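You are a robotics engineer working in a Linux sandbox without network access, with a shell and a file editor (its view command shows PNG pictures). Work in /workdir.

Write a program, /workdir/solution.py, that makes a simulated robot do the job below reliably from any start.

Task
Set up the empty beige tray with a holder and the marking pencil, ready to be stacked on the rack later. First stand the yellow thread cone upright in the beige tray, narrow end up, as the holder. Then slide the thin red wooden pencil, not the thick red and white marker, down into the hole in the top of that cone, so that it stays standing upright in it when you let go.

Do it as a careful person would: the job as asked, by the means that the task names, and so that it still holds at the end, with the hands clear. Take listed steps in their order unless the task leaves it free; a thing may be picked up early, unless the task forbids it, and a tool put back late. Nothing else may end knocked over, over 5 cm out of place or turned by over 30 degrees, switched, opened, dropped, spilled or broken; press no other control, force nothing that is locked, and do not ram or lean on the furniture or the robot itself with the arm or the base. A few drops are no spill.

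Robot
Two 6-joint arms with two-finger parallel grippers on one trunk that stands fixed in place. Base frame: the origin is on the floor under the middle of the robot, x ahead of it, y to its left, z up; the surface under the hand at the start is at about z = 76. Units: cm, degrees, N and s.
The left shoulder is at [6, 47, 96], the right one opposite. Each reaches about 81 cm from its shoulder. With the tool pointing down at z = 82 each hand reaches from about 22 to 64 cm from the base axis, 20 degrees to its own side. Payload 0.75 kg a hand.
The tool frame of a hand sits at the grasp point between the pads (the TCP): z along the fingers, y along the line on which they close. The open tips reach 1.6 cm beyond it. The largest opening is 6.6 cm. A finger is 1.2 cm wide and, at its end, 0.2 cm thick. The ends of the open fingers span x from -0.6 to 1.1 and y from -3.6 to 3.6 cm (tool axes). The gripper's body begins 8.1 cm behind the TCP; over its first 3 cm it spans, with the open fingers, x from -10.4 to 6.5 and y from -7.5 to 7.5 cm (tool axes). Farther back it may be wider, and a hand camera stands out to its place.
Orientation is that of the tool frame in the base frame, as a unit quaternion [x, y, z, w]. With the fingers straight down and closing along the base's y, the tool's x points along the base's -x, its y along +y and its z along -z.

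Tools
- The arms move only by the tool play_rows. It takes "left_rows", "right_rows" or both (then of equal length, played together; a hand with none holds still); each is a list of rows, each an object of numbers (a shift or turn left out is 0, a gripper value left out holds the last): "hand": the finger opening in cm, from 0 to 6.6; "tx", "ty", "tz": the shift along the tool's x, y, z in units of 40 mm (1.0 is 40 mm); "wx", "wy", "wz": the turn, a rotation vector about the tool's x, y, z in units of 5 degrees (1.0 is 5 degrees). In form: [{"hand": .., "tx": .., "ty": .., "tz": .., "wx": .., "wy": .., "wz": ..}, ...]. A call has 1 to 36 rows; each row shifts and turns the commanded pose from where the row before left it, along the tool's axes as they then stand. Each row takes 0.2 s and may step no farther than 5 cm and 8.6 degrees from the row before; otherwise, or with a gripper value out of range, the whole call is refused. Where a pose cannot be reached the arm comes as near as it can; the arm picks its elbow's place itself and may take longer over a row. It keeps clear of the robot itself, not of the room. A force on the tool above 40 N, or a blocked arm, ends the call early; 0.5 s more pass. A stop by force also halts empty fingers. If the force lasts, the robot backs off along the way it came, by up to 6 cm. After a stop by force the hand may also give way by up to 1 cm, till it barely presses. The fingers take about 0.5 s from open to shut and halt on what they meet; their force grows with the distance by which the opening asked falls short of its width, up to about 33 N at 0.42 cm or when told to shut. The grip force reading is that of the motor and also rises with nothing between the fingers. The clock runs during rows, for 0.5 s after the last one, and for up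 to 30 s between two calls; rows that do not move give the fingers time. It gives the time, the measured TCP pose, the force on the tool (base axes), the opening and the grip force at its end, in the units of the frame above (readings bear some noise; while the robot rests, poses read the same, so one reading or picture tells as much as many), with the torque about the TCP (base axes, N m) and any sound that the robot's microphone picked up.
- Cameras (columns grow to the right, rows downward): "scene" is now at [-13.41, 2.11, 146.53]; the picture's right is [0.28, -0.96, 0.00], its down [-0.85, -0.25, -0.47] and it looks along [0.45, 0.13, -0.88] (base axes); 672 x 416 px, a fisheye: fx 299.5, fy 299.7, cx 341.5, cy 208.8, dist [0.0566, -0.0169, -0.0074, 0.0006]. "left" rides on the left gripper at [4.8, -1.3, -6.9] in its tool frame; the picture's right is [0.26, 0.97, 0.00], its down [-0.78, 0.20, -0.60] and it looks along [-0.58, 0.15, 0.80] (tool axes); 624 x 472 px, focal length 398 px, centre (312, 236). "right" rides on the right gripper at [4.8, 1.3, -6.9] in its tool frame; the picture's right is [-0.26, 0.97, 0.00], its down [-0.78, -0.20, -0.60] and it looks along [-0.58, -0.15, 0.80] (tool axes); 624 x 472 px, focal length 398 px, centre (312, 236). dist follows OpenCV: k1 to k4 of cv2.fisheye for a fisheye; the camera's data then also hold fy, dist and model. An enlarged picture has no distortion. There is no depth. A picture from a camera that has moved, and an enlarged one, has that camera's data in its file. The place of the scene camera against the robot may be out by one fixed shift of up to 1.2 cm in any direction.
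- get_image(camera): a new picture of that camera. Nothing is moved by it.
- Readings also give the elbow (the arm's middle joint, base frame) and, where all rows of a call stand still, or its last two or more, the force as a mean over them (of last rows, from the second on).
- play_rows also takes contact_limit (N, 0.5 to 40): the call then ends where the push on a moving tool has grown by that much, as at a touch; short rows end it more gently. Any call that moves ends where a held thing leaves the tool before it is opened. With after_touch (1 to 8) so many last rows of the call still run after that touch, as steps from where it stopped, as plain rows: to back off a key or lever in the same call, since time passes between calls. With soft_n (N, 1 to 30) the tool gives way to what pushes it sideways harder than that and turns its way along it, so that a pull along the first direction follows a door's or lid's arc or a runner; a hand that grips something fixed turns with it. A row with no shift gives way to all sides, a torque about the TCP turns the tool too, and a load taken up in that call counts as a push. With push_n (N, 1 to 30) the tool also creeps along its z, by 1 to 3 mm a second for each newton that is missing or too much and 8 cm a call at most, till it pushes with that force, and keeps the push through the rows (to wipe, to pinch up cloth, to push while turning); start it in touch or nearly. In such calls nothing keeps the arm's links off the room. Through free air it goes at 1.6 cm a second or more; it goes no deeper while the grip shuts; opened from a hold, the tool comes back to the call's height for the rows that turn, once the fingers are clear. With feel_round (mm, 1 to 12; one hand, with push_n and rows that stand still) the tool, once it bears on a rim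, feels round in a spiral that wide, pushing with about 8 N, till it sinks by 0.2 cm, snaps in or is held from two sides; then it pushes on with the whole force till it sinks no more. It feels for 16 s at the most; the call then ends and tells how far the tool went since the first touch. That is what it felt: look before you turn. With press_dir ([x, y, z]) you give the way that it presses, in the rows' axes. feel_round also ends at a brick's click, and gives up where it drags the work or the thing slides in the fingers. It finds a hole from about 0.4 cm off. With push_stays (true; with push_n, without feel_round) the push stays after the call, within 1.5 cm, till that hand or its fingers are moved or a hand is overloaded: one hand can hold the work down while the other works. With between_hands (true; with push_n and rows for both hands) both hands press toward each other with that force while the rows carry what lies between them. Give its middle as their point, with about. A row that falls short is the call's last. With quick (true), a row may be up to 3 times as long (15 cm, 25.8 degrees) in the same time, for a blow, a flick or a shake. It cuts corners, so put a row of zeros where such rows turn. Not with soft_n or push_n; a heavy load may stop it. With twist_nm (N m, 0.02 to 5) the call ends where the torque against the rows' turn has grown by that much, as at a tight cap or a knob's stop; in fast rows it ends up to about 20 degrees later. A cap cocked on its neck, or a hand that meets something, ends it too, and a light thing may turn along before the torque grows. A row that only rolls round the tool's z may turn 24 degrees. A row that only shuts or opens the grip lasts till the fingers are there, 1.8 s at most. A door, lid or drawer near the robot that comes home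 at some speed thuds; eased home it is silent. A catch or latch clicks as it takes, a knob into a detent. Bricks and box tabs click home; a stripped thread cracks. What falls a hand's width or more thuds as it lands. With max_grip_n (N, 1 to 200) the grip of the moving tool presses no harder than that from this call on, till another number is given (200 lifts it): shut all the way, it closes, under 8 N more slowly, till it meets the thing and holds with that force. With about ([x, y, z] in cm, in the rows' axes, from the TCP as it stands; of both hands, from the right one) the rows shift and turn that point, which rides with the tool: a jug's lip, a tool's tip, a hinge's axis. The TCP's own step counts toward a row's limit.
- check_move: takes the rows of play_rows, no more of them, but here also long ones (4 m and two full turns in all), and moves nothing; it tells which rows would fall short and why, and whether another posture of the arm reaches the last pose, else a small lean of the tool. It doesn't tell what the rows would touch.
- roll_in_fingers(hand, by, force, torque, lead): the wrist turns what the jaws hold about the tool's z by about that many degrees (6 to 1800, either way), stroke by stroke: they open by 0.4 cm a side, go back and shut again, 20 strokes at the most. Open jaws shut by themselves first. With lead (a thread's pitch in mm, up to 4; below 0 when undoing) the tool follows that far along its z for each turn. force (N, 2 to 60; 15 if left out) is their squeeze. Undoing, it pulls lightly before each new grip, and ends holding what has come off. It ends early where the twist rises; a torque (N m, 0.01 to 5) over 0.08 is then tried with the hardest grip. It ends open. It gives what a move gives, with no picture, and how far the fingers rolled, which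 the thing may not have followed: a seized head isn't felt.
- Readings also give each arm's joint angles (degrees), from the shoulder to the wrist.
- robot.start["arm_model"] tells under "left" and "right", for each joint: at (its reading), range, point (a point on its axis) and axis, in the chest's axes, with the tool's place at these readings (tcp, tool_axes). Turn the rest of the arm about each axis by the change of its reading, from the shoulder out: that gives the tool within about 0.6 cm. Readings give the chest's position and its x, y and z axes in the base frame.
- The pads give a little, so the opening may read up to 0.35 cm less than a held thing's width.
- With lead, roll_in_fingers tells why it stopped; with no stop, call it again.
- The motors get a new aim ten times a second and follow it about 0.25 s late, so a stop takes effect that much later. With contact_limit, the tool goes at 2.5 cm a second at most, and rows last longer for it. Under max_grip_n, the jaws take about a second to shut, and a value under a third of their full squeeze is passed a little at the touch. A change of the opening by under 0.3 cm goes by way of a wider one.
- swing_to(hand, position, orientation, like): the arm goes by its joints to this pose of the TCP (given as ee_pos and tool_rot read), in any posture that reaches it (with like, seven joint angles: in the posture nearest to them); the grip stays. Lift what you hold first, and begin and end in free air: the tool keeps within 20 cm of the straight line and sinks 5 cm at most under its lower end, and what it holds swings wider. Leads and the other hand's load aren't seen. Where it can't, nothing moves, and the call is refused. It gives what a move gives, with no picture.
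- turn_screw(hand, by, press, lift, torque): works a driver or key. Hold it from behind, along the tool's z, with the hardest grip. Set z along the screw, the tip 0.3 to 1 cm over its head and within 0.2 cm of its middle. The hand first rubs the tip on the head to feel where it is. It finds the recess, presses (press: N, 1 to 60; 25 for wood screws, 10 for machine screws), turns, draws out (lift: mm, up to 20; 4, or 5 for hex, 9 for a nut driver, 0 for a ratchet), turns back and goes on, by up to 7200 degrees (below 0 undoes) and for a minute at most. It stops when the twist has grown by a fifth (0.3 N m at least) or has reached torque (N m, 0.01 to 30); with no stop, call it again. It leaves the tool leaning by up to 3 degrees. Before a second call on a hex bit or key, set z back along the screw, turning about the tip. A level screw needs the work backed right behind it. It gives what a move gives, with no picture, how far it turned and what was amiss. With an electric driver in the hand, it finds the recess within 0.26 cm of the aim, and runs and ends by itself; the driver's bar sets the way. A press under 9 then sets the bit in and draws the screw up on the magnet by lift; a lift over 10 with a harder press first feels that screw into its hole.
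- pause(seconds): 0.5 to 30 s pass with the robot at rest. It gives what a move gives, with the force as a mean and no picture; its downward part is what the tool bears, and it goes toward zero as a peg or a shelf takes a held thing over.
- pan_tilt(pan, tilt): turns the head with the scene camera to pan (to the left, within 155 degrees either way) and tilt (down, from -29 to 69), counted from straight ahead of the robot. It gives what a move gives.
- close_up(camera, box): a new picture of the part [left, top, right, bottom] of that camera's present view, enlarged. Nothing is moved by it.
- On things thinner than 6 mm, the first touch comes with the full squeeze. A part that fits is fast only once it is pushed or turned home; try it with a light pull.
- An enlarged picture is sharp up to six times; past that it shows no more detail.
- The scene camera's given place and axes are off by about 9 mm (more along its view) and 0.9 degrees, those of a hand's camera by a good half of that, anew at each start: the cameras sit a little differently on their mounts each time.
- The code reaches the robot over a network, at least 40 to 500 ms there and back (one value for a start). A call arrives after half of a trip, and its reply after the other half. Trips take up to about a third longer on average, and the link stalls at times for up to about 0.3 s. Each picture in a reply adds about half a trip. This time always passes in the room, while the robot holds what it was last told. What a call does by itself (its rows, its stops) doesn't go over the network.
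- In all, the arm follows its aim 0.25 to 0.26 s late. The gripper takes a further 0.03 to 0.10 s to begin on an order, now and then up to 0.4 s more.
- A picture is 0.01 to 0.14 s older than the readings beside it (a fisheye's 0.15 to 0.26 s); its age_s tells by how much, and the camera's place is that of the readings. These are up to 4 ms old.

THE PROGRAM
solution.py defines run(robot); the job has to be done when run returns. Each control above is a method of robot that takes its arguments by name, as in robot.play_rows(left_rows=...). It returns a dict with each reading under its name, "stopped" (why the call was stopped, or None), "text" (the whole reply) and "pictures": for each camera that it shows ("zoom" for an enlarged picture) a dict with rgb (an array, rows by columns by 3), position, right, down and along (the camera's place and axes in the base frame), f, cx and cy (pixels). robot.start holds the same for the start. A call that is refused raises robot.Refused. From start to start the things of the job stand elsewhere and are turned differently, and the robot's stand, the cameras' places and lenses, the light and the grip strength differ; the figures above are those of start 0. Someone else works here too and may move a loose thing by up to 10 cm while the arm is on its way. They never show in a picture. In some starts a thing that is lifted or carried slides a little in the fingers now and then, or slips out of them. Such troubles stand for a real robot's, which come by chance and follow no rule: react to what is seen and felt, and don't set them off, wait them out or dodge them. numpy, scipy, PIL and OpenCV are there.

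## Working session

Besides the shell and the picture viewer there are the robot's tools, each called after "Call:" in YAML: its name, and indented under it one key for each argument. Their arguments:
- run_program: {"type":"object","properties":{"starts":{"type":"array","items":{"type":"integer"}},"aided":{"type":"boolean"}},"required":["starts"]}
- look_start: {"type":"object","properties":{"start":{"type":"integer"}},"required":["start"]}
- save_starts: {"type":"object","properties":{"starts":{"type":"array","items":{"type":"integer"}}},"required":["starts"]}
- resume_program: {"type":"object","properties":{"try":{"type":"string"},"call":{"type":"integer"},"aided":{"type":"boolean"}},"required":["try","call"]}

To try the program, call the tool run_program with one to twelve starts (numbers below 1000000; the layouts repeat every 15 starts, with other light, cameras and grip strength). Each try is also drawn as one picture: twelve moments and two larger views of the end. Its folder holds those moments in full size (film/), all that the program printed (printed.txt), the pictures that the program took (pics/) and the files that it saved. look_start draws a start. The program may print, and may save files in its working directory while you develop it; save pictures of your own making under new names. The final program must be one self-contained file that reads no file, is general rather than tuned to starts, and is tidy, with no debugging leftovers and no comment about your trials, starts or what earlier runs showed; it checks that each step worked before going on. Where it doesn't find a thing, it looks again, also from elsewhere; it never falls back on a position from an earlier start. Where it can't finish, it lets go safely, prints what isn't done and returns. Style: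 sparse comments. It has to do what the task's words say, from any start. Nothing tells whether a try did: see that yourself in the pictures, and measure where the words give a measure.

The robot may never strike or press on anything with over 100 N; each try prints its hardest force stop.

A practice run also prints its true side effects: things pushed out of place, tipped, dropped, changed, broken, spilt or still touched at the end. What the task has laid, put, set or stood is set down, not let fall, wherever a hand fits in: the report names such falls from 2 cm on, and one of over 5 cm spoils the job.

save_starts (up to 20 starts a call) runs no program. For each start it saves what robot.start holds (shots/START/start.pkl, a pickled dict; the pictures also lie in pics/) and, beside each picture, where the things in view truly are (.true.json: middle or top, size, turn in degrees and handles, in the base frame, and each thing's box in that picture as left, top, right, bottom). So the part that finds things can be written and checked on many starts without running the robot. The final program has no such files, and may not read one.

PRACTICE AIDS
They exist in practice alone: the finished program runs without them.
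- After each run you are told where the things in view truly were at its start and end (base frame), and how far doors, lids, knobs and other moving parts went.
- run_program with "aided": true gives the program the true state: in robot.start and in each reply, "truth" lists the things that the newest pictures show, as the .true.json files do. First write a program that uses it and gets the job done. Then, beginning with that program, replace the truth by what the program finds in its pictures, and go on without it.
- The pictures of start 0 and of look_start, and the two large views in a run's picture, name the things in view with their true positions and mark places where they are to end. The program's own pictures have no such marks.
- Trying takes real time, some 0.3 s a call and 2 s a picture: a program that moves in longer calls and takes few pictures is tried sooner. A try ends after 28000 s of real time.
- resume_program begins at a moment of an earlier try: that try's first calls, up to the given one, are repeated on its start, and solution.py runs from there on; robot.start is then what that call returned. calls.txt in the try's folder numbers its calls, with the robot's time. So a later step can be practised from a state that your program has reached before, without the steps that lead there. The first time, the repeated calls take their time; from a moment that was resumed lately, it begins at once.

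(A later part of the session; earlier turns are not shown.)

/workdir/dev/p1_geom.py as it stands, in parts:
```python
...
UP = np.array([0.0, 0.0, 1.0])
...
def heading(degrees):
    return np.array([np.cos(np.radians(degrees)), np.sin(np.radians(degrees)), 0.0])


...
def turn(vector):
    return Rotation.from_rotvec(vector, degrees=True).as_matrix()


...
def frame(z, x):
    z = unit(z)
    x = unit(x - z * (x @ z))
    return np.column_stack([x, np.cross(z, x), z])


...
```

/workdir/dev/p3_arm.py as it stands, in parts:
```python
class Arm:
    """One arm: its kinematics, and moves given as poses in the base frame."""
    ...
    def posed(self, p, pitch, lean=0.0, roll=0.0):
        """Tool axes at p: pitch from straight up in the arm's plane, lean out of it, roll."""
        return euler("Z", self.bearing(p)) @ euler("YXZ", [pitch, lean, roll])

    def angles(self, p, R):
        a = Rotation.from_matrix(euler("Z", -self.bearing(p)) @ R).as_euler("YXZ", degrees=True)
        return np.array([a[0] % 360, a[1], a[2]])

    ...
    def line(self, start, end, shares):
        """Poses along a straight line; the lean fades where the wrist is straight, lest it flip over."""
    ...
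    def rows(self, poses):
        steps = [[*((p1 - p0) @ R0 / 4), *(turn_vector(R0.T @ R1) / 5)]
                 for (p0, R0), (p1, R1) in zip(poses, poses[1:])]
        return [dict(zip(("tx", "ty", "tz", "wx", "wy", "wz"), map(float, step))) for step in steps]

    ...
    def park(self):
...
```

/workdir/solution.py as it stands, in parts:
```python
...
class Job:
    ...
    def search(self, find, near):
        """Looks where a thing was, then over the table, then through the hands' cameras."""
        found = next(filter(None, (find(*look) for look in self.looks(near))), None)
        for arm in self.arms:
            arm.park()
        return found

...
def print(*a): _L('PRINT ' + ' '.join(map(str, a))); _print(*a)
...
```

```bash
cd /workdir && cat > dev/e8.py <<'E'
import re
def run(robot):
    arm=Arm(robot,dict(robot.start),'right'); arm.park()
    for y in (-45,-38,-30,-20,-8):
      out=[]
      for hx in (90,-90,180,135,225):
        for lean in (0,5,10):
          R=turn([0,lean,0])@frame(-UP,heading(hx)); p=np.array([28.,y,77.5])
          a=arm.angles(p,R); R=arm.posed(p,*a)
          poses=[arm.pose]+arm.line(arm.pose,(p+15*UP,R),np.linspace(0,1,6)[1:])+[(p,R)]+[(p-[0.3*i,0,0],R) for i in range(1,30)]
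          t=robot.check_move(right_rows=arm.rows(poses))['text']
          m=re.search(r'fall short: row (\d+)',t)
          out.append(f"{hx}/{lean}:"+(f"{28-0.3*(int(m.group(1))-7):.1f}" if m else 'ok'))
      print(y,' '.join(out))
E
cp solution.py /tmp/sol.bak; cat dev/p1_geom.py dev/p2_see.py dev/p3_arm.py dev/e8.py > solution.py
```

```text
(no output)
```

Call:
run_program:
  starts: [5]
  aided: true

```text
start 5: the program ran to its end; ended at 19 s after 76 calls; force stops 0; side effects: none; picture: runs/013_start5/film.png
truly, at the start (base frame, cm): thread cone middle [26.5, -15.8, 81.8], turned 59.0 degrees; button tray middle [31.1, 4.0, 77.0], turned 76.0 degrees; pencil middle [23.0, -33.9, 76.4], turned 82.0 degrees; thread cone middle [53.0, 24.0, 88.2], turned 90.0 degrees; full bobbin middle [65.3, 40.0, 76.8], turned 90.0 degrees; empty bobbin middle [65.3, 36.8, 76.8], turned 90.0 degrees; bobbin tray middle [67.0, 40.0, 76.8], turned 94.0 degrees; empty bobbin middle [68.7, 43.2, 76.8], turned 90.0 degrees; full bobbin middle [68.7, 40.0, 76.8], turned 90.0 degrees; full bobbin middle [68.7, 36.8, 76.8], turned 90.0 degrees
truly, at the end (base frame, cm): thread cone middle [26.5, -15.8, 81.8], turned 59.0 degrees; button tray middle [31.1, 4.0, 77.0], turned 76.0 degrees; pencil middle [23.0, -33.9, 76.4], turned 82.0 degrees; thread cone middle [53.0, 24.0, 88.2], turned 90.0 degrees; marker pen middle [32.5, -52.8, 76.9], turned 90.0 degrees; full bobbin middle [65.3, 40.0, 76.8], turned 90.0 degrees; empty bobbin middle [65.3, 36.8, 76.8], turned 90.0 degrees; bobbin tray middle [67.0, 40.0, 76.8], turned 94.0 degrees; empty bobbin middle [68.7, 43.2, 76.8], turned 90.0 degrees; lamp gooseneck middle [62.8, -45.7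, 92.3], turned to 0.2 degrees (shut 0.0, open -30.0); full bobbin middle [68.7, 40.0, 76.8], turned 90.0 degrees; full bobbin middle [68.7, 36.8, 76.8], turned 90.0 degrees; pattern weight middle [51.0, -60.0, 78.2], turned 90.0 degrees; lamp button middle [56.1, -44.5, 79.7], slid to -0.0 (shut 0.0, open 0.2); gooseneck lamp middle [54.5, -44.5, 77.7], turned 90.0 degrees
truly, parts that move: lamp gooseneck turns from 0 (shut) to -30 (open) degrees: 0.2 at the start, 0.2 to 0.2 on the way, 0.2 at the end; lamp button slides from 0 (shut) to 2 (open) mm: -0 at the start, -0 to -0 on the way, -0 at the end
-45 90/0:24.1 90/5:23.5 90/10:22.6 -90/0:24.1 -90/5:23.5 -90/10:22.6 180/0:22.9 180/5:22.3 180/10:21.4 135/0:23.5 135/5:22.9 135/10:22.6 225/0:23.5 225/5:22.9 225/10:22.6
-38 90/0:23.2 90/5:22.9 90/10:22.3 -90/0:23.2 -90/5:22.9 -90/10:22.3 180/0:19.9 180/5:19.6 180/10:ok 135/0:23.2 135/5:22.9 135/10:22.6 225/0:23.5 225/5:22.9 225/10:22.6
-30 90/0:23.2 90/5:22.6 90/10:22.3 -90/0:23.2 -90/5:22.6 -90/10:22.3 180/0:19.9 180/5:19.6 180/10:ok 135/0:23.2 135/5:22.9 135/10:22.3 225/0:23.2 225/5:22.9 225/10:22.3
-20 90/0:23.2 90/5:22.6 90/10:22.3 -90/0:23.2 -90/5:22.6 -90/10:22.3 180/0:19.9 180/5:19.6 180/10:ok 135/0:23.2 135/5:22.9 135/10:22.3 225/0:23.2 225/5:22.9 225/10:22.3
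-8 90/0:23.2 90/5:22.6 90/10:22.3 -90/0:23.2 -90/5:22.6 -90/10:22.3 180/0:19.9 180/5:19.6 180/10:ok 135/0:23.2 135/5:22.9 135/10:22.3 225/0:23.2 225/5:22.6 225/10:22.3
```

```bash
cd /workdir && ls && wc -l dev/p*.py dev/harness.py && cat dev/p1_geom.py
```

```text
__pycache__
build
dev
dev_old
lg
lq
pics
py
runs
shots
sm
solution.py
start0
  193 dev/p1_geom.py
  341 dev/p2_see.py
  220 dev/p3_arm.py
  542 dev/p4_job.py
   57 dev/harness.py
 1353 total
"""Stands the yellow thread cone in the beige tray, then slides the red pencil into its hole."""
from contextlib import suppress
from copy import copy
from dataclasses import dataclass
from functools import cached_property
from itertools import islice, product

import cv2
import numpy as np
from scipy import ndimage, optimize
from scipy.spatial.transform import Rotation

TABLE = 76.0
FAR_LIMIT = 72.0
UP = np.array([0.0, 0.0, 1.0])

CONE_HEIGHT = 11.6
CONE_PROFILE = [(1.2, 3.1), (10.05, 2.19), (10.34, 1.67)]  # height and radius of the thread
PENCIL_LENGTH = 17.2
TRAY_HALF = np.array([10.0, 7.0])
TRAY_FLOOR = 0.4
TRAY_RIM = 2.0

OPEN = 6.6
PENCIL_OPENING = 2.6
TRAVEL_HEIGHT = 100.0
CARRY_GAP = 3.8
ATTEMPTS = 16


class Setback(Exception):
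    """A step went wrong; the job goes on from a new look at the table."""


def unit(v):
    v = np.asarray(v, float)
    return v / np.maximum(np.linalg.norm(v, axis=-1, keepdims=True), 1e-12)


def norm(v):
    return float(np.linalg.norm(v))


def flat(v):
    return np.array([v[0], v[1], 0.0])


def apart(points, place):
    """Distance as seen from above."""
    return np.linalg.norm((points - place)[..., :2], axis=-1)


def at_height(v, z):
    return np.array([v[0], v[1], z])


def heading(degrees):
    return np.array([np.cos(np.radians(degrees)), np.sin(np.radians(degrees)), 0.0])


def azimuth(v):
    return float(np.degrees(np.arctan2(v[1], v[0])))


def wrap(degrees):
    return (degrees + 180.0) % 360.0 - 180.0


def angle(a, b):
    return float(np.degrees(np.arccos(np.clip(unit(a) @ unit(b), -1, 1))))


def turn(vector):
    return Rotation.from_rotvec(vector, degrees=True).as_matrix()


def turn_vector(R):
    return Rotation.from_matrix(R).as_rotvec(degrees=True)


def turn_onto(a, b):
    return turn(unit(np.cross(a, b)) * angle(a, b))


def euler(order, angles):
    return Rotation.from_euler(order, angles, degrees=True).as_matrix()


def frame(z, x):
    z = unit(z)
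    x = unit(x - z * (x @ z))
    return np.column_stack([x, np.cross(z, x), z])


@dataclass
class Rod:
    """The cone or the pencil: the end that belongs down, and the way to its other end."""
    foot: np.ndarray
    axis: np.ndarray

    def at(self, height):
        return self.foot + np.multiply.outer(height, self.axis)

    @property
    def tilt(self):
        return angle(self.axis, UP)

    def seen_from(self, p, R):
        return Rod((self.foot - p) @ R, self.axis @ R)

    def carried_to(self, p, R):
        return Rod(p + R @ self.foot, R @ self.axis)

    def centred(self):
        """A rod in the tool's frame, put midway between the pads."""
        return Rod(self.foot * [1, 0, 1], unit(self.axis * [1, 0, 1]))


@dataclass
class Tray:
    centre: np.ndarray
    yaw: float

    def inside(self, points):
        """How far points lie within the rim, seen from above."""
        local = (points - self.centre) @ euler("Z", self.yaw)
        return np.min(TRAY_HALF - np.abs(local[..., :2]), axis=-1)


class View:
    """A picture with its camera."""

    def __init__(self, picture, table_colour=1.0):
        self.rgb = (picture["rgb"] / table_colour).astype(np.float32)
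        self.p = np.array(picture["position"], float)
        axes = np.column_stack([picture["right"], picture["down"], picture["along"]])
        self.R = Rotation.from_matrix(axes).as_matrix()
        self.f = np.array([picture["f"], picture.get("fy", picture["f"])], float)
        self.c = np.array([picture["cx"], picture["cy"]], float)
        self.fisheye = picture["dist"] if picture.get("model") == "fisheye" else None
        self.size = np.array(self.rgb.shape[1::-1])

    @cached_property
    def tint(self):
        """Per pixel: redness, yellowness and brightness, all relative to the table."""
        c = cv2.GaussianBlur(self.rgb, (0, 0), 0.8)
        log = np.log(c + 0.03)
        return np.dstack([log[..., 0] - log[..., 1], log[..., 1] - log[..., 2], c.max(-1)])

    def project(self, points):
        q = (np.asarray(points, float) - self.p) @ self.R
        if self.fisheye is None:
            return q[..., :2] / np.maximum(q[..., 2:], 0.1) * self.f + self.c
        r = np.maximum(np.linalg.norm(q[..., :2], axis=-1, keepdims=True), 1e-9)
        t = np.arctan2(r, q[..., 2:])
        t = t * (1 + sum(k * t ** (2 * i + 2) for i, k in enumerate(self.fisheye)))
        return q[..., :2] / r * t * self.f + self.c

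    def ray(self, pixels):
        m = (np.asarray(pixels, float) - self.c) / self.f
        return unit(np.concatenate([m, np.ones(m.shape[:-1] + (1,))], -1) @ self.R.T)

    def hit(self, pixels, z):
        d = self.ray(pixels)
        return self.p + d * (z - self.p[2]) / np.minimum(d[..., 2:], -1e-3)

    def scale(self, point):
        """Pixels per cm at a point."""
        return self.f[0] / max((point - self.p) @ self.R[:, 2], 1.0)

    def shows(self, pixels, margin=0):
        return np.all((pixels >= margin) & (pixels <= self.size - 1 - margin), axis=-1)

    def sample(self, pixels, image=None):
        pixels = np.asarray(pixels, np.float32)
        grid = pixels if pixels.ndim == 3 else pixels.reshape(1, -1, 2)
        out = cv2.remap(self.rgb if image is None else image, grid, None, cv2.INTER_LINEAR,
                        borderMode=cv2.BORDER_REPLICATE)
        return out if pixels.ndim == 3 else out[0]

    def tint_at(self, points):
        """The tint at places in the room; black where the picture does not show them."""
        pixels = self.project(points)
        return self.sample(pixels, self.tint) * self.shows(pixels)[..., None]

    def aligned(self, seen, known):
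        """This view, with its camera moved so that a cone seen in it is where it is known to be."""
        view, Q = copy(self), turn_onto(seen.axis, known.axis)
        view.R, view.p = Q @ self.R, known.at(CONE_HEIGHT) + Q @ (self.p - seen.at(CONE_HEIGHT))
        return view

    def along_ray(self, point, z):
        return self.p + (point - self.p) * (z - self.p[2]) / (point[2] - self.p[2])
```

```bash
cd /workdir && cat dev/p4_job.py
```

```text
class Job:
    def __init__(self, robot):
        readings = dict(robot.start)
        self.arms = [Arm(robot, readings, side) for side in ("right", "left")]
        self.eyes = self.table = self.tray = self.cone = self.pencil = None
        self.cone_set_down = False
        self.cone_done = False
        self.load = self.holder = self.held = self.glimpse = self.ground = None
        self.robot = robot

    def step(self):
        """Looks at the table and does the next thing that is missing; true once nothing is."""
        self.survey()
        self.cone_done = self.cone_set_down and self.cone.tilt < 6 and self.tray.inside(self.cone.foot) > 3.3
        if not self.cone_done:
            if self.pencil is not None:
                self.pencil = self.search(self.find_pencil, self.pencil.at(8.6))
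            self.move_cone()
            return False
        if holds_pencil(self.eyes.zoom(self.cone.at(9.0), 11), self.cone):
            return True
        self.pencil = self.search(self.find_pencil, self.pencil and self.pencil.at(8.6))
        if self.pencil is None:
            raise Setback("the pencil is not to be seen")
        grasp = self.plan_pencil()
        if grasp is None:
            self.move_cone(to_free_pencil=True)
        else:
            self.move_pencil(grasp)
        return False

    # Looking

    def looks(self, near):
        if near is not None:
            yield self.eyes.zoom(near, 19), near, 19
        for y in (-12, 22, -40):
            centre = np.array([42.0, y, TABLE])
            yield self.eyes.zoom(centre, 38), centre, 38
        for arm in self.arms:
            for y, way in ((45, 0), (45, 90), (12, 90), (12, 0)):
                p, way = np.array([30.0, -y * arm.sign, 106.0]), heading(way * arm.sign)
                arm.travel(p, frame(-UP, -way), within=3)
                yield self.eyes.view(arm.side), at_height(p, TABLE) + 15 * way, 28
            arm.park()

    def search(self, find, near):
        """Looks where a thing was, then over the table, then through the hands' cameras."""
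        found = next(filter(None, (find(*look) for look in self.looks(near))), None)
        for arm in self.arms:
            arm.park()
        return found

    def find_cone(self, view, centre, half):
        cone = find_cone(view)
        return cone and (half > 20 and find_cone(self.eyes.zoom(cone.at(5.6), 11)) or cone)

    def find_tray(self, view, centre, half):
        tray, clearness = find_tray(view, centre, half)
        return tray if clearness > 0.35 else None

    def find_pencil(self, view, centre, half):
        fits = []
        for stroke in red_strokes(view, centre, half):
            from_hand = view.p[2] < 130
            closer = view if from_hand else self.eyes.zoom(stroke.at(8.6), 13)
            fits.append(lying_pencil(closer, stroke, 2.5, self.tray))
            if fits[-1][1] > 12:
                break
        pencil, match = max(fits, key=lambda fit: fit[1], default=(None, 0.0))
        return pencil if match > (11 if half < 20 else 7) else None

    def survey(self):
        for arm in self.arms:
            arm.park()
        self.eyes = self.eyes or Eyes(self.robot)
        self.table = Table(self.eyes.view("scene"))
        self.cone = self.search(self.find_cone, self.cone and self.cone.at(5.6))
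        if self.cone is None:
            raise Setback("the yellow cone is not to be seen")
        self.tray = self.search(self.find_tray, self.tray and self.tray.centre)
        if self.tray is None:
            raise Setback("the beige tray is not to be seen")

    def calibrate(self, error):
        error = flat(error)
        self.eyes.shift += error
        self.tray.centre += error
        self.table.grid += error
        if self.table.lamp is not None:
            self.table.lamp += error

    # Room to move

    def clearance(self, pose, opening, cone=None):
        """The least gap between the hand and the table, the tray's rim, the lamp and the cone."""
        middles, radii = hand_balls(*pose, opening)
        z = middles[:, 2] - TABLE
        gaps = [np.where(radii > 2, z, 99), np.hypot(self.tray.inside(middles), np.maximum(z - TRAY_RIM, 0)),
                FAR_LIMIT - middles[:, 0]]
        if self.table.lamp is not None:
            gaps.append(np.hypot(np.maximum(apart(middles, self.table.lamp) - 5.8, 0), np.maximum(z - 3.5, 0)))
            gaps += [apart(middles, self.table.lamp + [x, 0, 0]) - 2.5 for x in (-1.5, 2, 6, 10, 14)]
        if cone is not None:
            gaps += [np.linalg.norm(middles - cone.at(h), axis=1) - r for h, r in ((2, 3.3), (5.5, 3), (9.4, 2.7))]
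        return (np.min(gaps, axis=0) - radii).min()

    def possible(self, arm, poses, opening, cone=None, gap=0.5):
        return all(arm.joints(*pose) is not None and self.clearance(pose, opening, cone) > gap for pose in poses)

    def room(self):
        rod = self.cone if self.load is None else getattr(self, self.load)
        return np.minimum(self.table.room(rod), -self.tray.inside(self.table.grid))

    def clear_spot(self, *arms):
        """The roomiest place on the table that these arms reach."""
        grid = self.table.grid
        score = np.minimum(self.room(), 11) - np.maximum(0, 31 - grid[..., 0]) - 0.03 * apart(grid, arms[0].p)
        if self.table.lamp is not None:
            score -= 0.7 * np.maximum(0, 21 - apart(grid, self.table.lamp))
        for arm in arms:
            score -= 0.5 * np.maximum(0, np.abs(apart(grid, arm.shoulder) - 43) - 8)
        return grid[np.unravel_index(score.argmax(), score.shape)].copy()

    def free_for_cone(self, place):
        room = self.room().flat[apart(self.table.grid, place).argmin()]
        return room > 3.8 or self.tray.inside(place) > 4.3 or apart(place, self.cone.foot) < 1.5

    # The cone

    def cone_goals(self, to_free_pencil):
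        """Places in the tray, the middle first, that leave a fallen pencil free."""
        offsets = sorted(product((0, -3, 3, -5.3, 5.3), (0, -2.3, 2.3)), key=lambda offset: np.hypot(*offset))
        goals = [Rod(self.tray.centre + euler("Z", self.tray.yaw) @ [*offset, TRAY_FLOOR], UP) for offset in offsets]
        if self.pencil is None:
            return goals
        goals = [goal for goal in goals if apart(self.pencil.at(np.arange(18.0)), goal.foot).min() > 4.3]
        freeing = [goal for goal in goals if next(self.pencil_grasps(goal), None)]
        return freeing if to_free_pencil else freeing or goals

    def cone_grasps(self, arm, to_stand=True):
        if self.cone.tilt < 45:
            for offset, pitch in product((0, 20, -20), (135, 120, 150, 110, 165, 180)):
                yield Grasp(arm, 7.4, heading(arm.bearing(self.cone.foot) + offset), pitch)
        else:
            ways = product((125, 115, 135, 105), [0]) if to_stand else product((90, 70, 110), (0, 180))
            for lean, (pitch, flip) in product((0, 12, -12), ways):
                yield Grasp(arm, 6.8, turn(lean * self.cone.axis) @ -UP, pitch, flip)

    def cone_moves(self, to_free_pencil):
        """Grasps and goals: into the tray, or else to a place from which that can be done."""
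        arms = sorted(self.arms, key=lambda arm: apart(self.cone.foot, arm.shoulder) - 10 * arm.sign)
        for goal in self.cone_goals(to_free_pencil):
            yield from ((grasp, goal) for arm in arms for grasp in self.cone_grasps(arm))
        for arm in [] if to_free_pencil else arms:
            spot = self.clear_spot(arm) if self.cone.tilt > 45 else self.clear_spot(*arms)
            if self.cone.tilt > 45 or apart(spot, self.cone.foot) > 5:
                yield from ((grasp, Rod(spot, UP)) for grasp in self.cone_grasps(arm))
            for way in (120, -120) if self.cone.tilt > 45 else ():
                axis = unit(heading(arm.bearing(spot) + way) - 0.1 * UP)
                yield from ((grasp, Rod(spot + 3.1 * UP - 5 * axis, axis)) for grasp in self.cone_grasps(arm, False))

    def cone_pose(self, arm, held, goal):
        return placing(held, goal, heading(arm.bearing(goal.foot)) if goal.tilt < 45 else -UP)

    def move_cone(self, to_free_pencil=False):
        checks = 0
        for grasp, goal in self.cone_moves(to_free_pencil):
            arm = grasp.arm
            p, R = self.cone_pose(arm, grasp.held, goal)
            poses = [grasp.pose(self.cone, 9.5), grasp.pose(self.cone), (p + CARRY_GAP * UP, R), (p, R)]
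            if self.possible(arm, poses, OPEN) and checks < 40:
                checks += 1
                if arm.can_pass(arm.route(*poses[0]) + poses[1:]):
                    break
        else:
            raise Setback("the pencil is out of reach" if to_free_pencil else "the cone is out of reach")
        uncalibrated = self.eyes.shift.copy()
        self.take_cone(grasp)
        goal = Rod(goal.foot + self.eyes.shift - uncalibrated, goal.axis)
        self.carry_cone(goal)
        if self.tray.inside(goal.foot) > 0:
            self.follow_tray(goal)
        self.lower_cone()

    def take_cone(self, grasp):
        arm, cone = grasp.arm, self.cone
        arm.grip(OPEN, max_grip_n=16)
        arm.travel(*grasp.pose(cone, 9.5))
        from_above = find_cone(self.eyes.zoom(cone.at(5.6), 12))
        if from_above and norm(from_above.at(5.6) - cone.at(5.6)) > 1.5:
            raise Setback("the cone has been moved")
        for back, leeway in ((9.5, 7.0), (4.5, 1.8), (0.3, 1.3), (0.3, 1.3), (0.3, 1.3)):
            seen = track_cone(self.eyes.view(arm.side), cone)
            error = seen and seen.at(grasp.height) - cone.at(grasp.height)
            if seen is None or norm(error) > leeway:
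                raise Setback("the cone is not where the hand expected it")
            if from_above and back == 9.5:
                self.calibrate(seen.at(grasp.height) - from_above.at(grasp.height))
            self.cone = cone = Rod(cone.foot + error, cone.axis)
            p, R = grasp.pose(cone, back)
            if norm(p - arm.p) > 0.5:
                arm.reach(p, R, within=0.25, speed=1.2)
            elif back < 1:
                break
        arm.grip(0)
        self.load, self.holder, self.held = "cone", arm, cone.seen_from(*arm.pose).centred()
        self.ground, self.cone_set_down = underside(self.held.carried_to(*arm.pose)), False
        if not 3.9 < arm.width < 5.7:
            raise Setback("the fingers did not close on the cone's body")
        self.glimpse = self.cone_in_hand()
        if cone.tilt > 6:
            self.held, self.ground = self.glimpse, underside(self.glimpse.carried_to(*arm.pose))

    def cone_in_hand(self):
        arm = self.holder
        seen = track_cone(self.eyes.view(arm.side), self.held.carried_to(*arm.pose), 20.0)
        if seen is None or arm.width < 1.5:
            raise Setback("the cone has left the fingers")
        return seen.seen_from(*arm.pose).centred()

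    def cone_slid(self):
        seen = self.cone_in_hand()
        slid = norm(seen.at(7.0) - self.glimpse.at(7.0)) > 0.9 or angle(seen.axis, self.glimpse.axis) > 6
        if slid:
            self.held = self.glimpse = seen
        return slid

    def carry_cone(self, goal):
        """Carries the cone low over the table, with a look at it after every stretch."""
        arm = self.holder
        for _ in range(30):
            end = self.cone_pose(arm, self.held, goal)
            way, swing = apart(end[0], arm.p), arm.swing(end)
            lifted = underside(self.held.carried_to(*arm.pose)) > self.ground + CARRY_GAP - 0.7
            if lifted and way < 0.7 and swing < 4:
                return
            p, R = arm.line(arm.pose, end, [lifted / max(1.0, way / 5, swing / 25)])[0]
            arm.move(p + UP * (self.ground + CARRY_GAP - underside(self.held.carried_to(p, R))), R, speed=1.0, spin=5.0)
            if self.cone_slid():
                cone = self.held.carried_to(*arm.pose)
                if cone.tilt < 15 and self.free_for_cone(cone.foot):
                    raise Setback("the cone has slid in the fingers")
        raise Setback("the cone could not be carried to its place")

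    def follow_tray(self, goal):
        """Makes sure that the tray is under the cone before it is lowered."""
        for _ in range(3):
            view = self.eyes.zoom(self.tray.centre + 3 * UP, 24)
            tray, clearness = find_tray(view, self.tray.centre, 26)
            if clearness < 0.25 or apart(tray.centre, self.tray.centre) < 1.5:
                return
            goal, self.tray = Rod(goal.foot + tray.centre - self.tray.centre, UP), tray
            if self.holder.joints(*self.cone_pose(self.holder, self.held, goal)) is None:
                raise Setback("the tray has been moved")
            self.carry_cone(goal)

    def lower_cone(self):
        arm = self.holder
        gap = underside(self.held.carried_to(*arm.pose)) - self.ground
        if gap > 1.6:
            arm.move(arm.p - (gap - 1.3) * UP, speed=0.6)
        arm.press_down()
        self.cone = self.held.carried_to(*arm.pose)
        self.cone_set_down = True
        self.release(OPEN)

    def release(self, opening):
        self.load = None
        self.holder.grip(opening)
        self.back_off(self.holder)

    def back_off(self, arm):
        way = -9 * arm.R[:, 2]
        arm.move(*arm.nearest(arm.p + at_height(way, max(way[2] + 2, 7)), arm.angles(*arm.pose)), speed=1.5)

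    # The pencil

    def insertion_poses(self, arm, held, cone):
        """Tool poses with the pencil's point over the hole, for which the way down is free too."""
        for offset in (12, 0, 25, -12):
            facing = heading(arm.bearing(cone.foot) + offset * arm.sign)
            p, R = placing(held, Rod(cone.at(CONE_HEIGHT + 3.5), UP), facing)
            low = p - UP * min(CONE_HEIGHT + 3.5, p[2] - cone.at(CONE_HEIGHT + 1.5)[2])
            if self.possible(arm, [(p, R), (low, R)], 0.8, cone, 0.0) and arm.can_pass([(p, R), (low, R)]):
                yield p, R

    def pencil_grasps(self, cone):
        """Square holds near the eraser first; the others serve to move the pencil to a better place."""
        heights = {14.2: 0, 15.2: 1, 13.2: 1.2, 8.6: 5, 11.5: 5.1, 5.5: 5.2, 3.0: 5.3}
        pitches = {90: 0, 105: 1.1, 120: 2.2, 75: 3, 60: 6}
        leans = {0: 0, 10: 7, -10: 7, 18: 14, -18: 14}

        def cost(way):
            arm, height, pitch, lean, flip = way
            return (max(heights[height], 5.5 * bool(flip)) + pitches[pitch] + leans[lean]
                    + apart(self.pencil.at(height), arm.shoulder) / 100 - arm.sign / 2)

        for arm, height, pitch, lean, flip in sorted(product(self.arms, heights, pitches, leans, (0, 180)), key=cost):
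            grasp = Grasp(arm, height, turn(lean * self.pencil.axis) @ -UP, pitch, flip, 1.2)
            if self.has_room(grasp, cone, 0.5) and self.clearance(self.hover(grasp), PENCIL_OPENING, cone) > 0.5:
                yield grasp

    def has_room(self, grasp, cone, gap):
        return self.possible(grasp.arm, [grasp.pose(self.pencil, back) for back in (0, 3)], PENCIL_OPENING, cone, gap)

    def hover(self, grasp):
        p, R = grasp.pose(self.pencil, 11)
        return grasp.arm.nearest(p + 3 * R[:, 0], grasp.arm.angles(p, R))

    def way_down(self, grasp, margin):
        """The last poses of a grasp, with a margin toward the robot's body."""
        p, R = grasp.pose(self.pencil)
        return [(p, R), (p - [margin, 0, 0.3], R)]

    def plan_pencil(self):
        for grasp in islice(self.pencil_grasps(self.cone), 200):
            if grasp.arm.can_pass(grasp.arm.route(*self.hover(grasp)) + self.way_down(grasp, 0.8)):
                return grasp
        return None

    def move_pencil(self, grasp):
        arm = self.take_pencil(self.approach_pencil(grasp))
        spot = self.clear_spot(arm)
        arm.move(*arm.nearest(at_height(arm.p, TABLE + 17), arm.angles(*arm.pose)), speed=2.0)
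        arm.move(*arm.nearest(at_height(spot, TABLE + 17), arm.angles(*arm.pose)), speed=2.0)
        if self.held.foot[0] > 10:
            arm.move(arm.p, arm.posed(arm.p, 180))
            upright = placing(self.held, Rod(at_height(spot, TABLE + 15), UP), heading(arm.bearing(spot)))
            arm.move(*upright, spin=6.0)
            self.check_swivel()
            self.insert_pencil()
        else:
            self.lay_pencil()

    def sight_pencil(self, arm, slack):
        seen, match = lying_pencil(self.eyes.view(arm.side), self.pencil, slack, self.tray)
        if match < 3 or angle(seen.axis, self.pencil.axis) > 14:
            raise Setback("the pencil is not where the hand expected it")
        self.pencil = seen

    def approach_pencil(self, grasp):
        """Brings the hand over the pencil; picks another grasp where the closer look calls for it."""
        arm = grasp.arm
        for _ in range(4):
            arm.travel(*self.hover(grasp))
            self.sight_pencil(arm, 5.0)
            if self.has_room(grasp, self.cone, 0.2) and arm.can_pass(self.way_down(grasp, 0.5)):
                return grasp
            grasp = self.plan_pencil()
            if grasp is None or grasp.arm is not arm:
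                break
        raise Setback("the pencil cannot be taken from here")

    def take_pencil(self, grasp):
        arm = grasp.arm
        arm.grip(PENCIL_OPENING, max_grip_n=200)
        for height, slack in ((3.0, 1.5), (2.0, 1.0), (0.7, None)):
            p, R = grasp.pose(self.pencil)
            if not self.has_room(grasp, self.cone, -0.2):
                raise Setback("the pencil has been moved")
            arm.reach(p + height * UP, R, within=0.25, speed=1.5)
            if slack:
                self.sight_pencil(arm, slack)
        if abs(arm.R[2, 1]) > 0.1:
            arm.grip(1.7)
        arm.press_down()
        arm.grip(0)
        if not 0.35 < arm.width < 0.95:
            raise Setback("the fingers did not close on the pencil")
        self.load, self.holder, self.held = "pencil", arm, grasp.held
        arm.reach(arm.p + 3 * UP, within=1.0, speed=1.0)
        self.check_grip()
        return arm

    def check_grip(self):
        if self.holder.width < 0.3:
            raise Setback("the pencil has left the fingers")

    def check_swivel(self):
        """Finds out whether the pencil has turned about the line on which the fingers close."""
        self.check_grip()
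        p, R = self.holder.pose
        view = self.eyes.zoom(p - 5 * UP, 18)
        pivot = self.held.at(-self.held.foot @ self.held.axis)

        def turned(Q):
            return Rod(pivot + Q @ (self.held.foot - pivot), Q @ self.held.axis)

        guesses = [turned(euler("Y", -swivel)).carried_to(p, R) for swivel in range(-30, 101, 10)]
        traces = [(*trace_pencil(view, guess, 3.0, (1.5, 12.0)), guess) for guess in guesses]
        normal, clearness, guess = max(traces, key=lambda trace: trace[1])
        if clearness < 0.5:
            raise Setback("the pencil is not to be seen in the fingers")
        axis = crossing([(normal, view.p), (R[:, 1], p)], guess).axis @ R
        if angle(axis, self.held.axis) > 10:
            self.held = turned(turn_onto(self.held.axis, axis))

    def insert_pencil(self):
        arm = self.holder
        watcher = next(other for other in self.arms if other is not arm)
        for _ in range(4):
            pose = next(self.insertion_poses(arm, self.held, self.cone), None)
            if pose is None or norm(self.held.foot) < 11:
                raise Setback("the pencil cannot be put in as it is held")
            way = -75 * arm.sign
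            place = self.cone.at(CONE_HEIGHT + 17) - 19 * heading(way)
            watcher.travel(place, euler("ZYZ", [way, 159, -15 * arm.sign]), within=1.5)
            arm.reach(*pose, within=0.6, speed=2.0)
            if self.lower_pencil(watcher):
                self.release(3.5)
                return
            self.draw_pencil_out()
            self.cone = find_cone(self.eyes.zoom(self.cone.at(5.6), 20)) or self.cone
            if self.cone.tilt > 6 or self.tray.inside(self.cone.foot) < 3.3:
                raise Setback("the cone no longer stands in the tray")
        raise Setback("the pencil would not go into the hole")

    def watch_pencil(self, watcher, sightings, slack):
        """The pencil against the cone; `sightings` holds the cone as each of the two cameras saw it."""
        self.check_grip()
        views = [self.eyes.zoom(self.cone.at(CONE_HEIGHT + 3), 16), self.eyes.view(watcher.side)]
        cones = [track_cone(view, self.cone) for view in views]
        if not all(cones):
            return None
        hole = views[0].along_ray(cones[0].at(CONE_HEIGHT), self.cone.at(CONE_HEIGHT)[2])
        if apart(hole, self.cone.foot) > 2.5:
            return None
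        sightings[:] = sightings or cones
        views = [view.aligned(seen, self.cone) for view, seen in zip(views, sightings)]
        guess = self.held.carried_to(*self.holder.pose)
        pencil = standing_pencil(views, guess, slack, self.cone)
        if pencil is None:
            return guess if guess.foot[2] < hole[2] - 4 else None
        self.held = pencil.seen_from(*self.holder.pose)
        return pencil

    def lower_pencil(self, watcher):
        """Steers the point into the hole and the pencil down to the tray; false where that fails."""
        arm, hole, sightings, lag = self.holder, self.cone.at(CONE_HEIGHT), [], 0.0
        for look in range(18):
            pencil = self.watch_pencil(watcher, sightings, 1.5 if look else 3.5)
            if pencil is None:
                return False
            height = (pencil.foot - hole) @ pencil.axis
            miss = norm(pencil.at(-height) - hole)
            if height < -0.2 and miss > 0.6:
                return False
            if height < -6.3:
                arm.press_down()
                return self.held.carried_to(*arm.pose).foot[2] < hole[2] - 8
            if height > -0.2:
                sightings.clear()
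                straight = pencil.tilt < 2.5 or look > 5
                aimed = straight and miss < (0.27 if height < 1.9 else 0.7)
                goal = (-1.8 if height < 1.9 else 1.3) if aimed else np.clip(height, 1.1, 2.5)
            else:
                goal = max(height - 3.0, -7.3)
            axis = pencil.axis if pencil.tilt < (1.5 if height > 1.6 else 3.0) else UP
            R = turn_onto(pencil.axis, axis) @ arm.R
            p = hole + goal * axis - R @ self.held.foot
            if goal > 0:
                arm.reach(p, R, within=0.2, speed=0.6, spin=3.0)
                continue
            arm.move(p, R, speed=0.6, spin=3.0)
            lag += arm.p[2] - p[2]
            if lag > 4:
                arm.move(arm.p + lag * UP)
                return False
        return False

    def draw_pencil_out(self):
        arm = self.holder
        pencil = self.held.carried_to(*arm.pose)
        depth = self.cone.at(CONE_HEIGHT + 3.5)[2] - pencil.foot[2]
        if depth > 0 and pencil.tilt < 20:
            arm.reach(arm.p + depth * pencil.axis, within=0.6, speed=1.0)

    def lay_pencil(self):
        """Lays the pencil on a clear spot; where it hangs askew, the hand goes down round its point."""
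        arm = self.holder
        self.draw_pencil_out()
        inserters = [other for other in self.arms if apart(self.cone.foot, other.shoulder) < 78]
        spot = self.clear_spot(arm, *([] if arm in inserters else inserters))
        R = frame(-UP, heading(-90 * arm.sign))
        length, way = norm(self.held.foot), R[:, 0] * (1 if self.held.foot[0] > -4 else -1)
        hang = max(0.0, np.arctan2(self.held.axis @ R.T @ UP, -self.held.axis @ R.T @ way))
        end = spot + (8.6 - length) * way + 2.4 * UP
        arm.move(*arm.nearest(at_height(spot, max(arm.p[2], TABLE + 17)), arm.angles(*arm.pose)), speed=2.0)
        arm.move(*arm.nearest(arm.p, arm.angles(spot, R)))
        arc = [end + length * ((1 - np.cos(a)) * way + np.sin(a) * UP) for a in np.linspace(hang, 0, 2 + int(hang * 4))]
        for p in [arc[0] + 3 * UP, *arc]:
            arm.move(p, R, speed=1.2)
        arm.press_down()
        self.pencil = Rod(at_height(spot, TABLE + 0.4) + 8.6 * way, -way)
        self.release(PENCIL_OPENING)

    # Setbacks

    def let_go(self):
        """Sets down what is held, opens the hands and takes them away."""
        if self.load:
            with suppress(Setback):
                self.holder.play([{}] * 3)
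        if self.load == "pencil" and self.holder.width > 0.3:
            with suppress(Setback):
                self.lay_pencil()
        elif self.load == "cone" and self.holder.width > 2:
            cone = self.held.carried_to(*self.holder.pose)
            if not self.free_for_cone(cone.foot) and underside(cone) > self.ground + 1:
                with suppress(Setback):
                    self.carry_cone(Rod(self.clear_spot(self.holder), UP))
            with suppress(Setback):
                self.lower_cone()
        self.load = None
        for arm in self.arms:
            with suppress(Setback):
                if arm.width < OPEN - 0.5:
                    arm.grip(PENCIL_OPENING if arm.p[2] < TABLE + 4 and arm.width < 3 else OPEN)
            with suppress(Setback):
                if arm.p[2] < TRAVEL_HEIGHT - 5:
                    self.back_off(arm)


def run(robot):
    job = Job(robot)
    for _ in range(ATTEMPTS):
        try:
            if job.step():
                print("Done: the cone stands in the tray and the pencil stands in the cone.")
                return
        except (Setback, robot.Refused, ValueError) as setback:
            print(f"Setback: {setback}")
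            job.let_go()
    with suppress(Setback):
        for arm in job.arms:
            arm.park()
    if not job.cone_done:
        print("Not done: the cone does not stand in the tray.")
    print("Not done: the pencil does not stand in the cone.")
```

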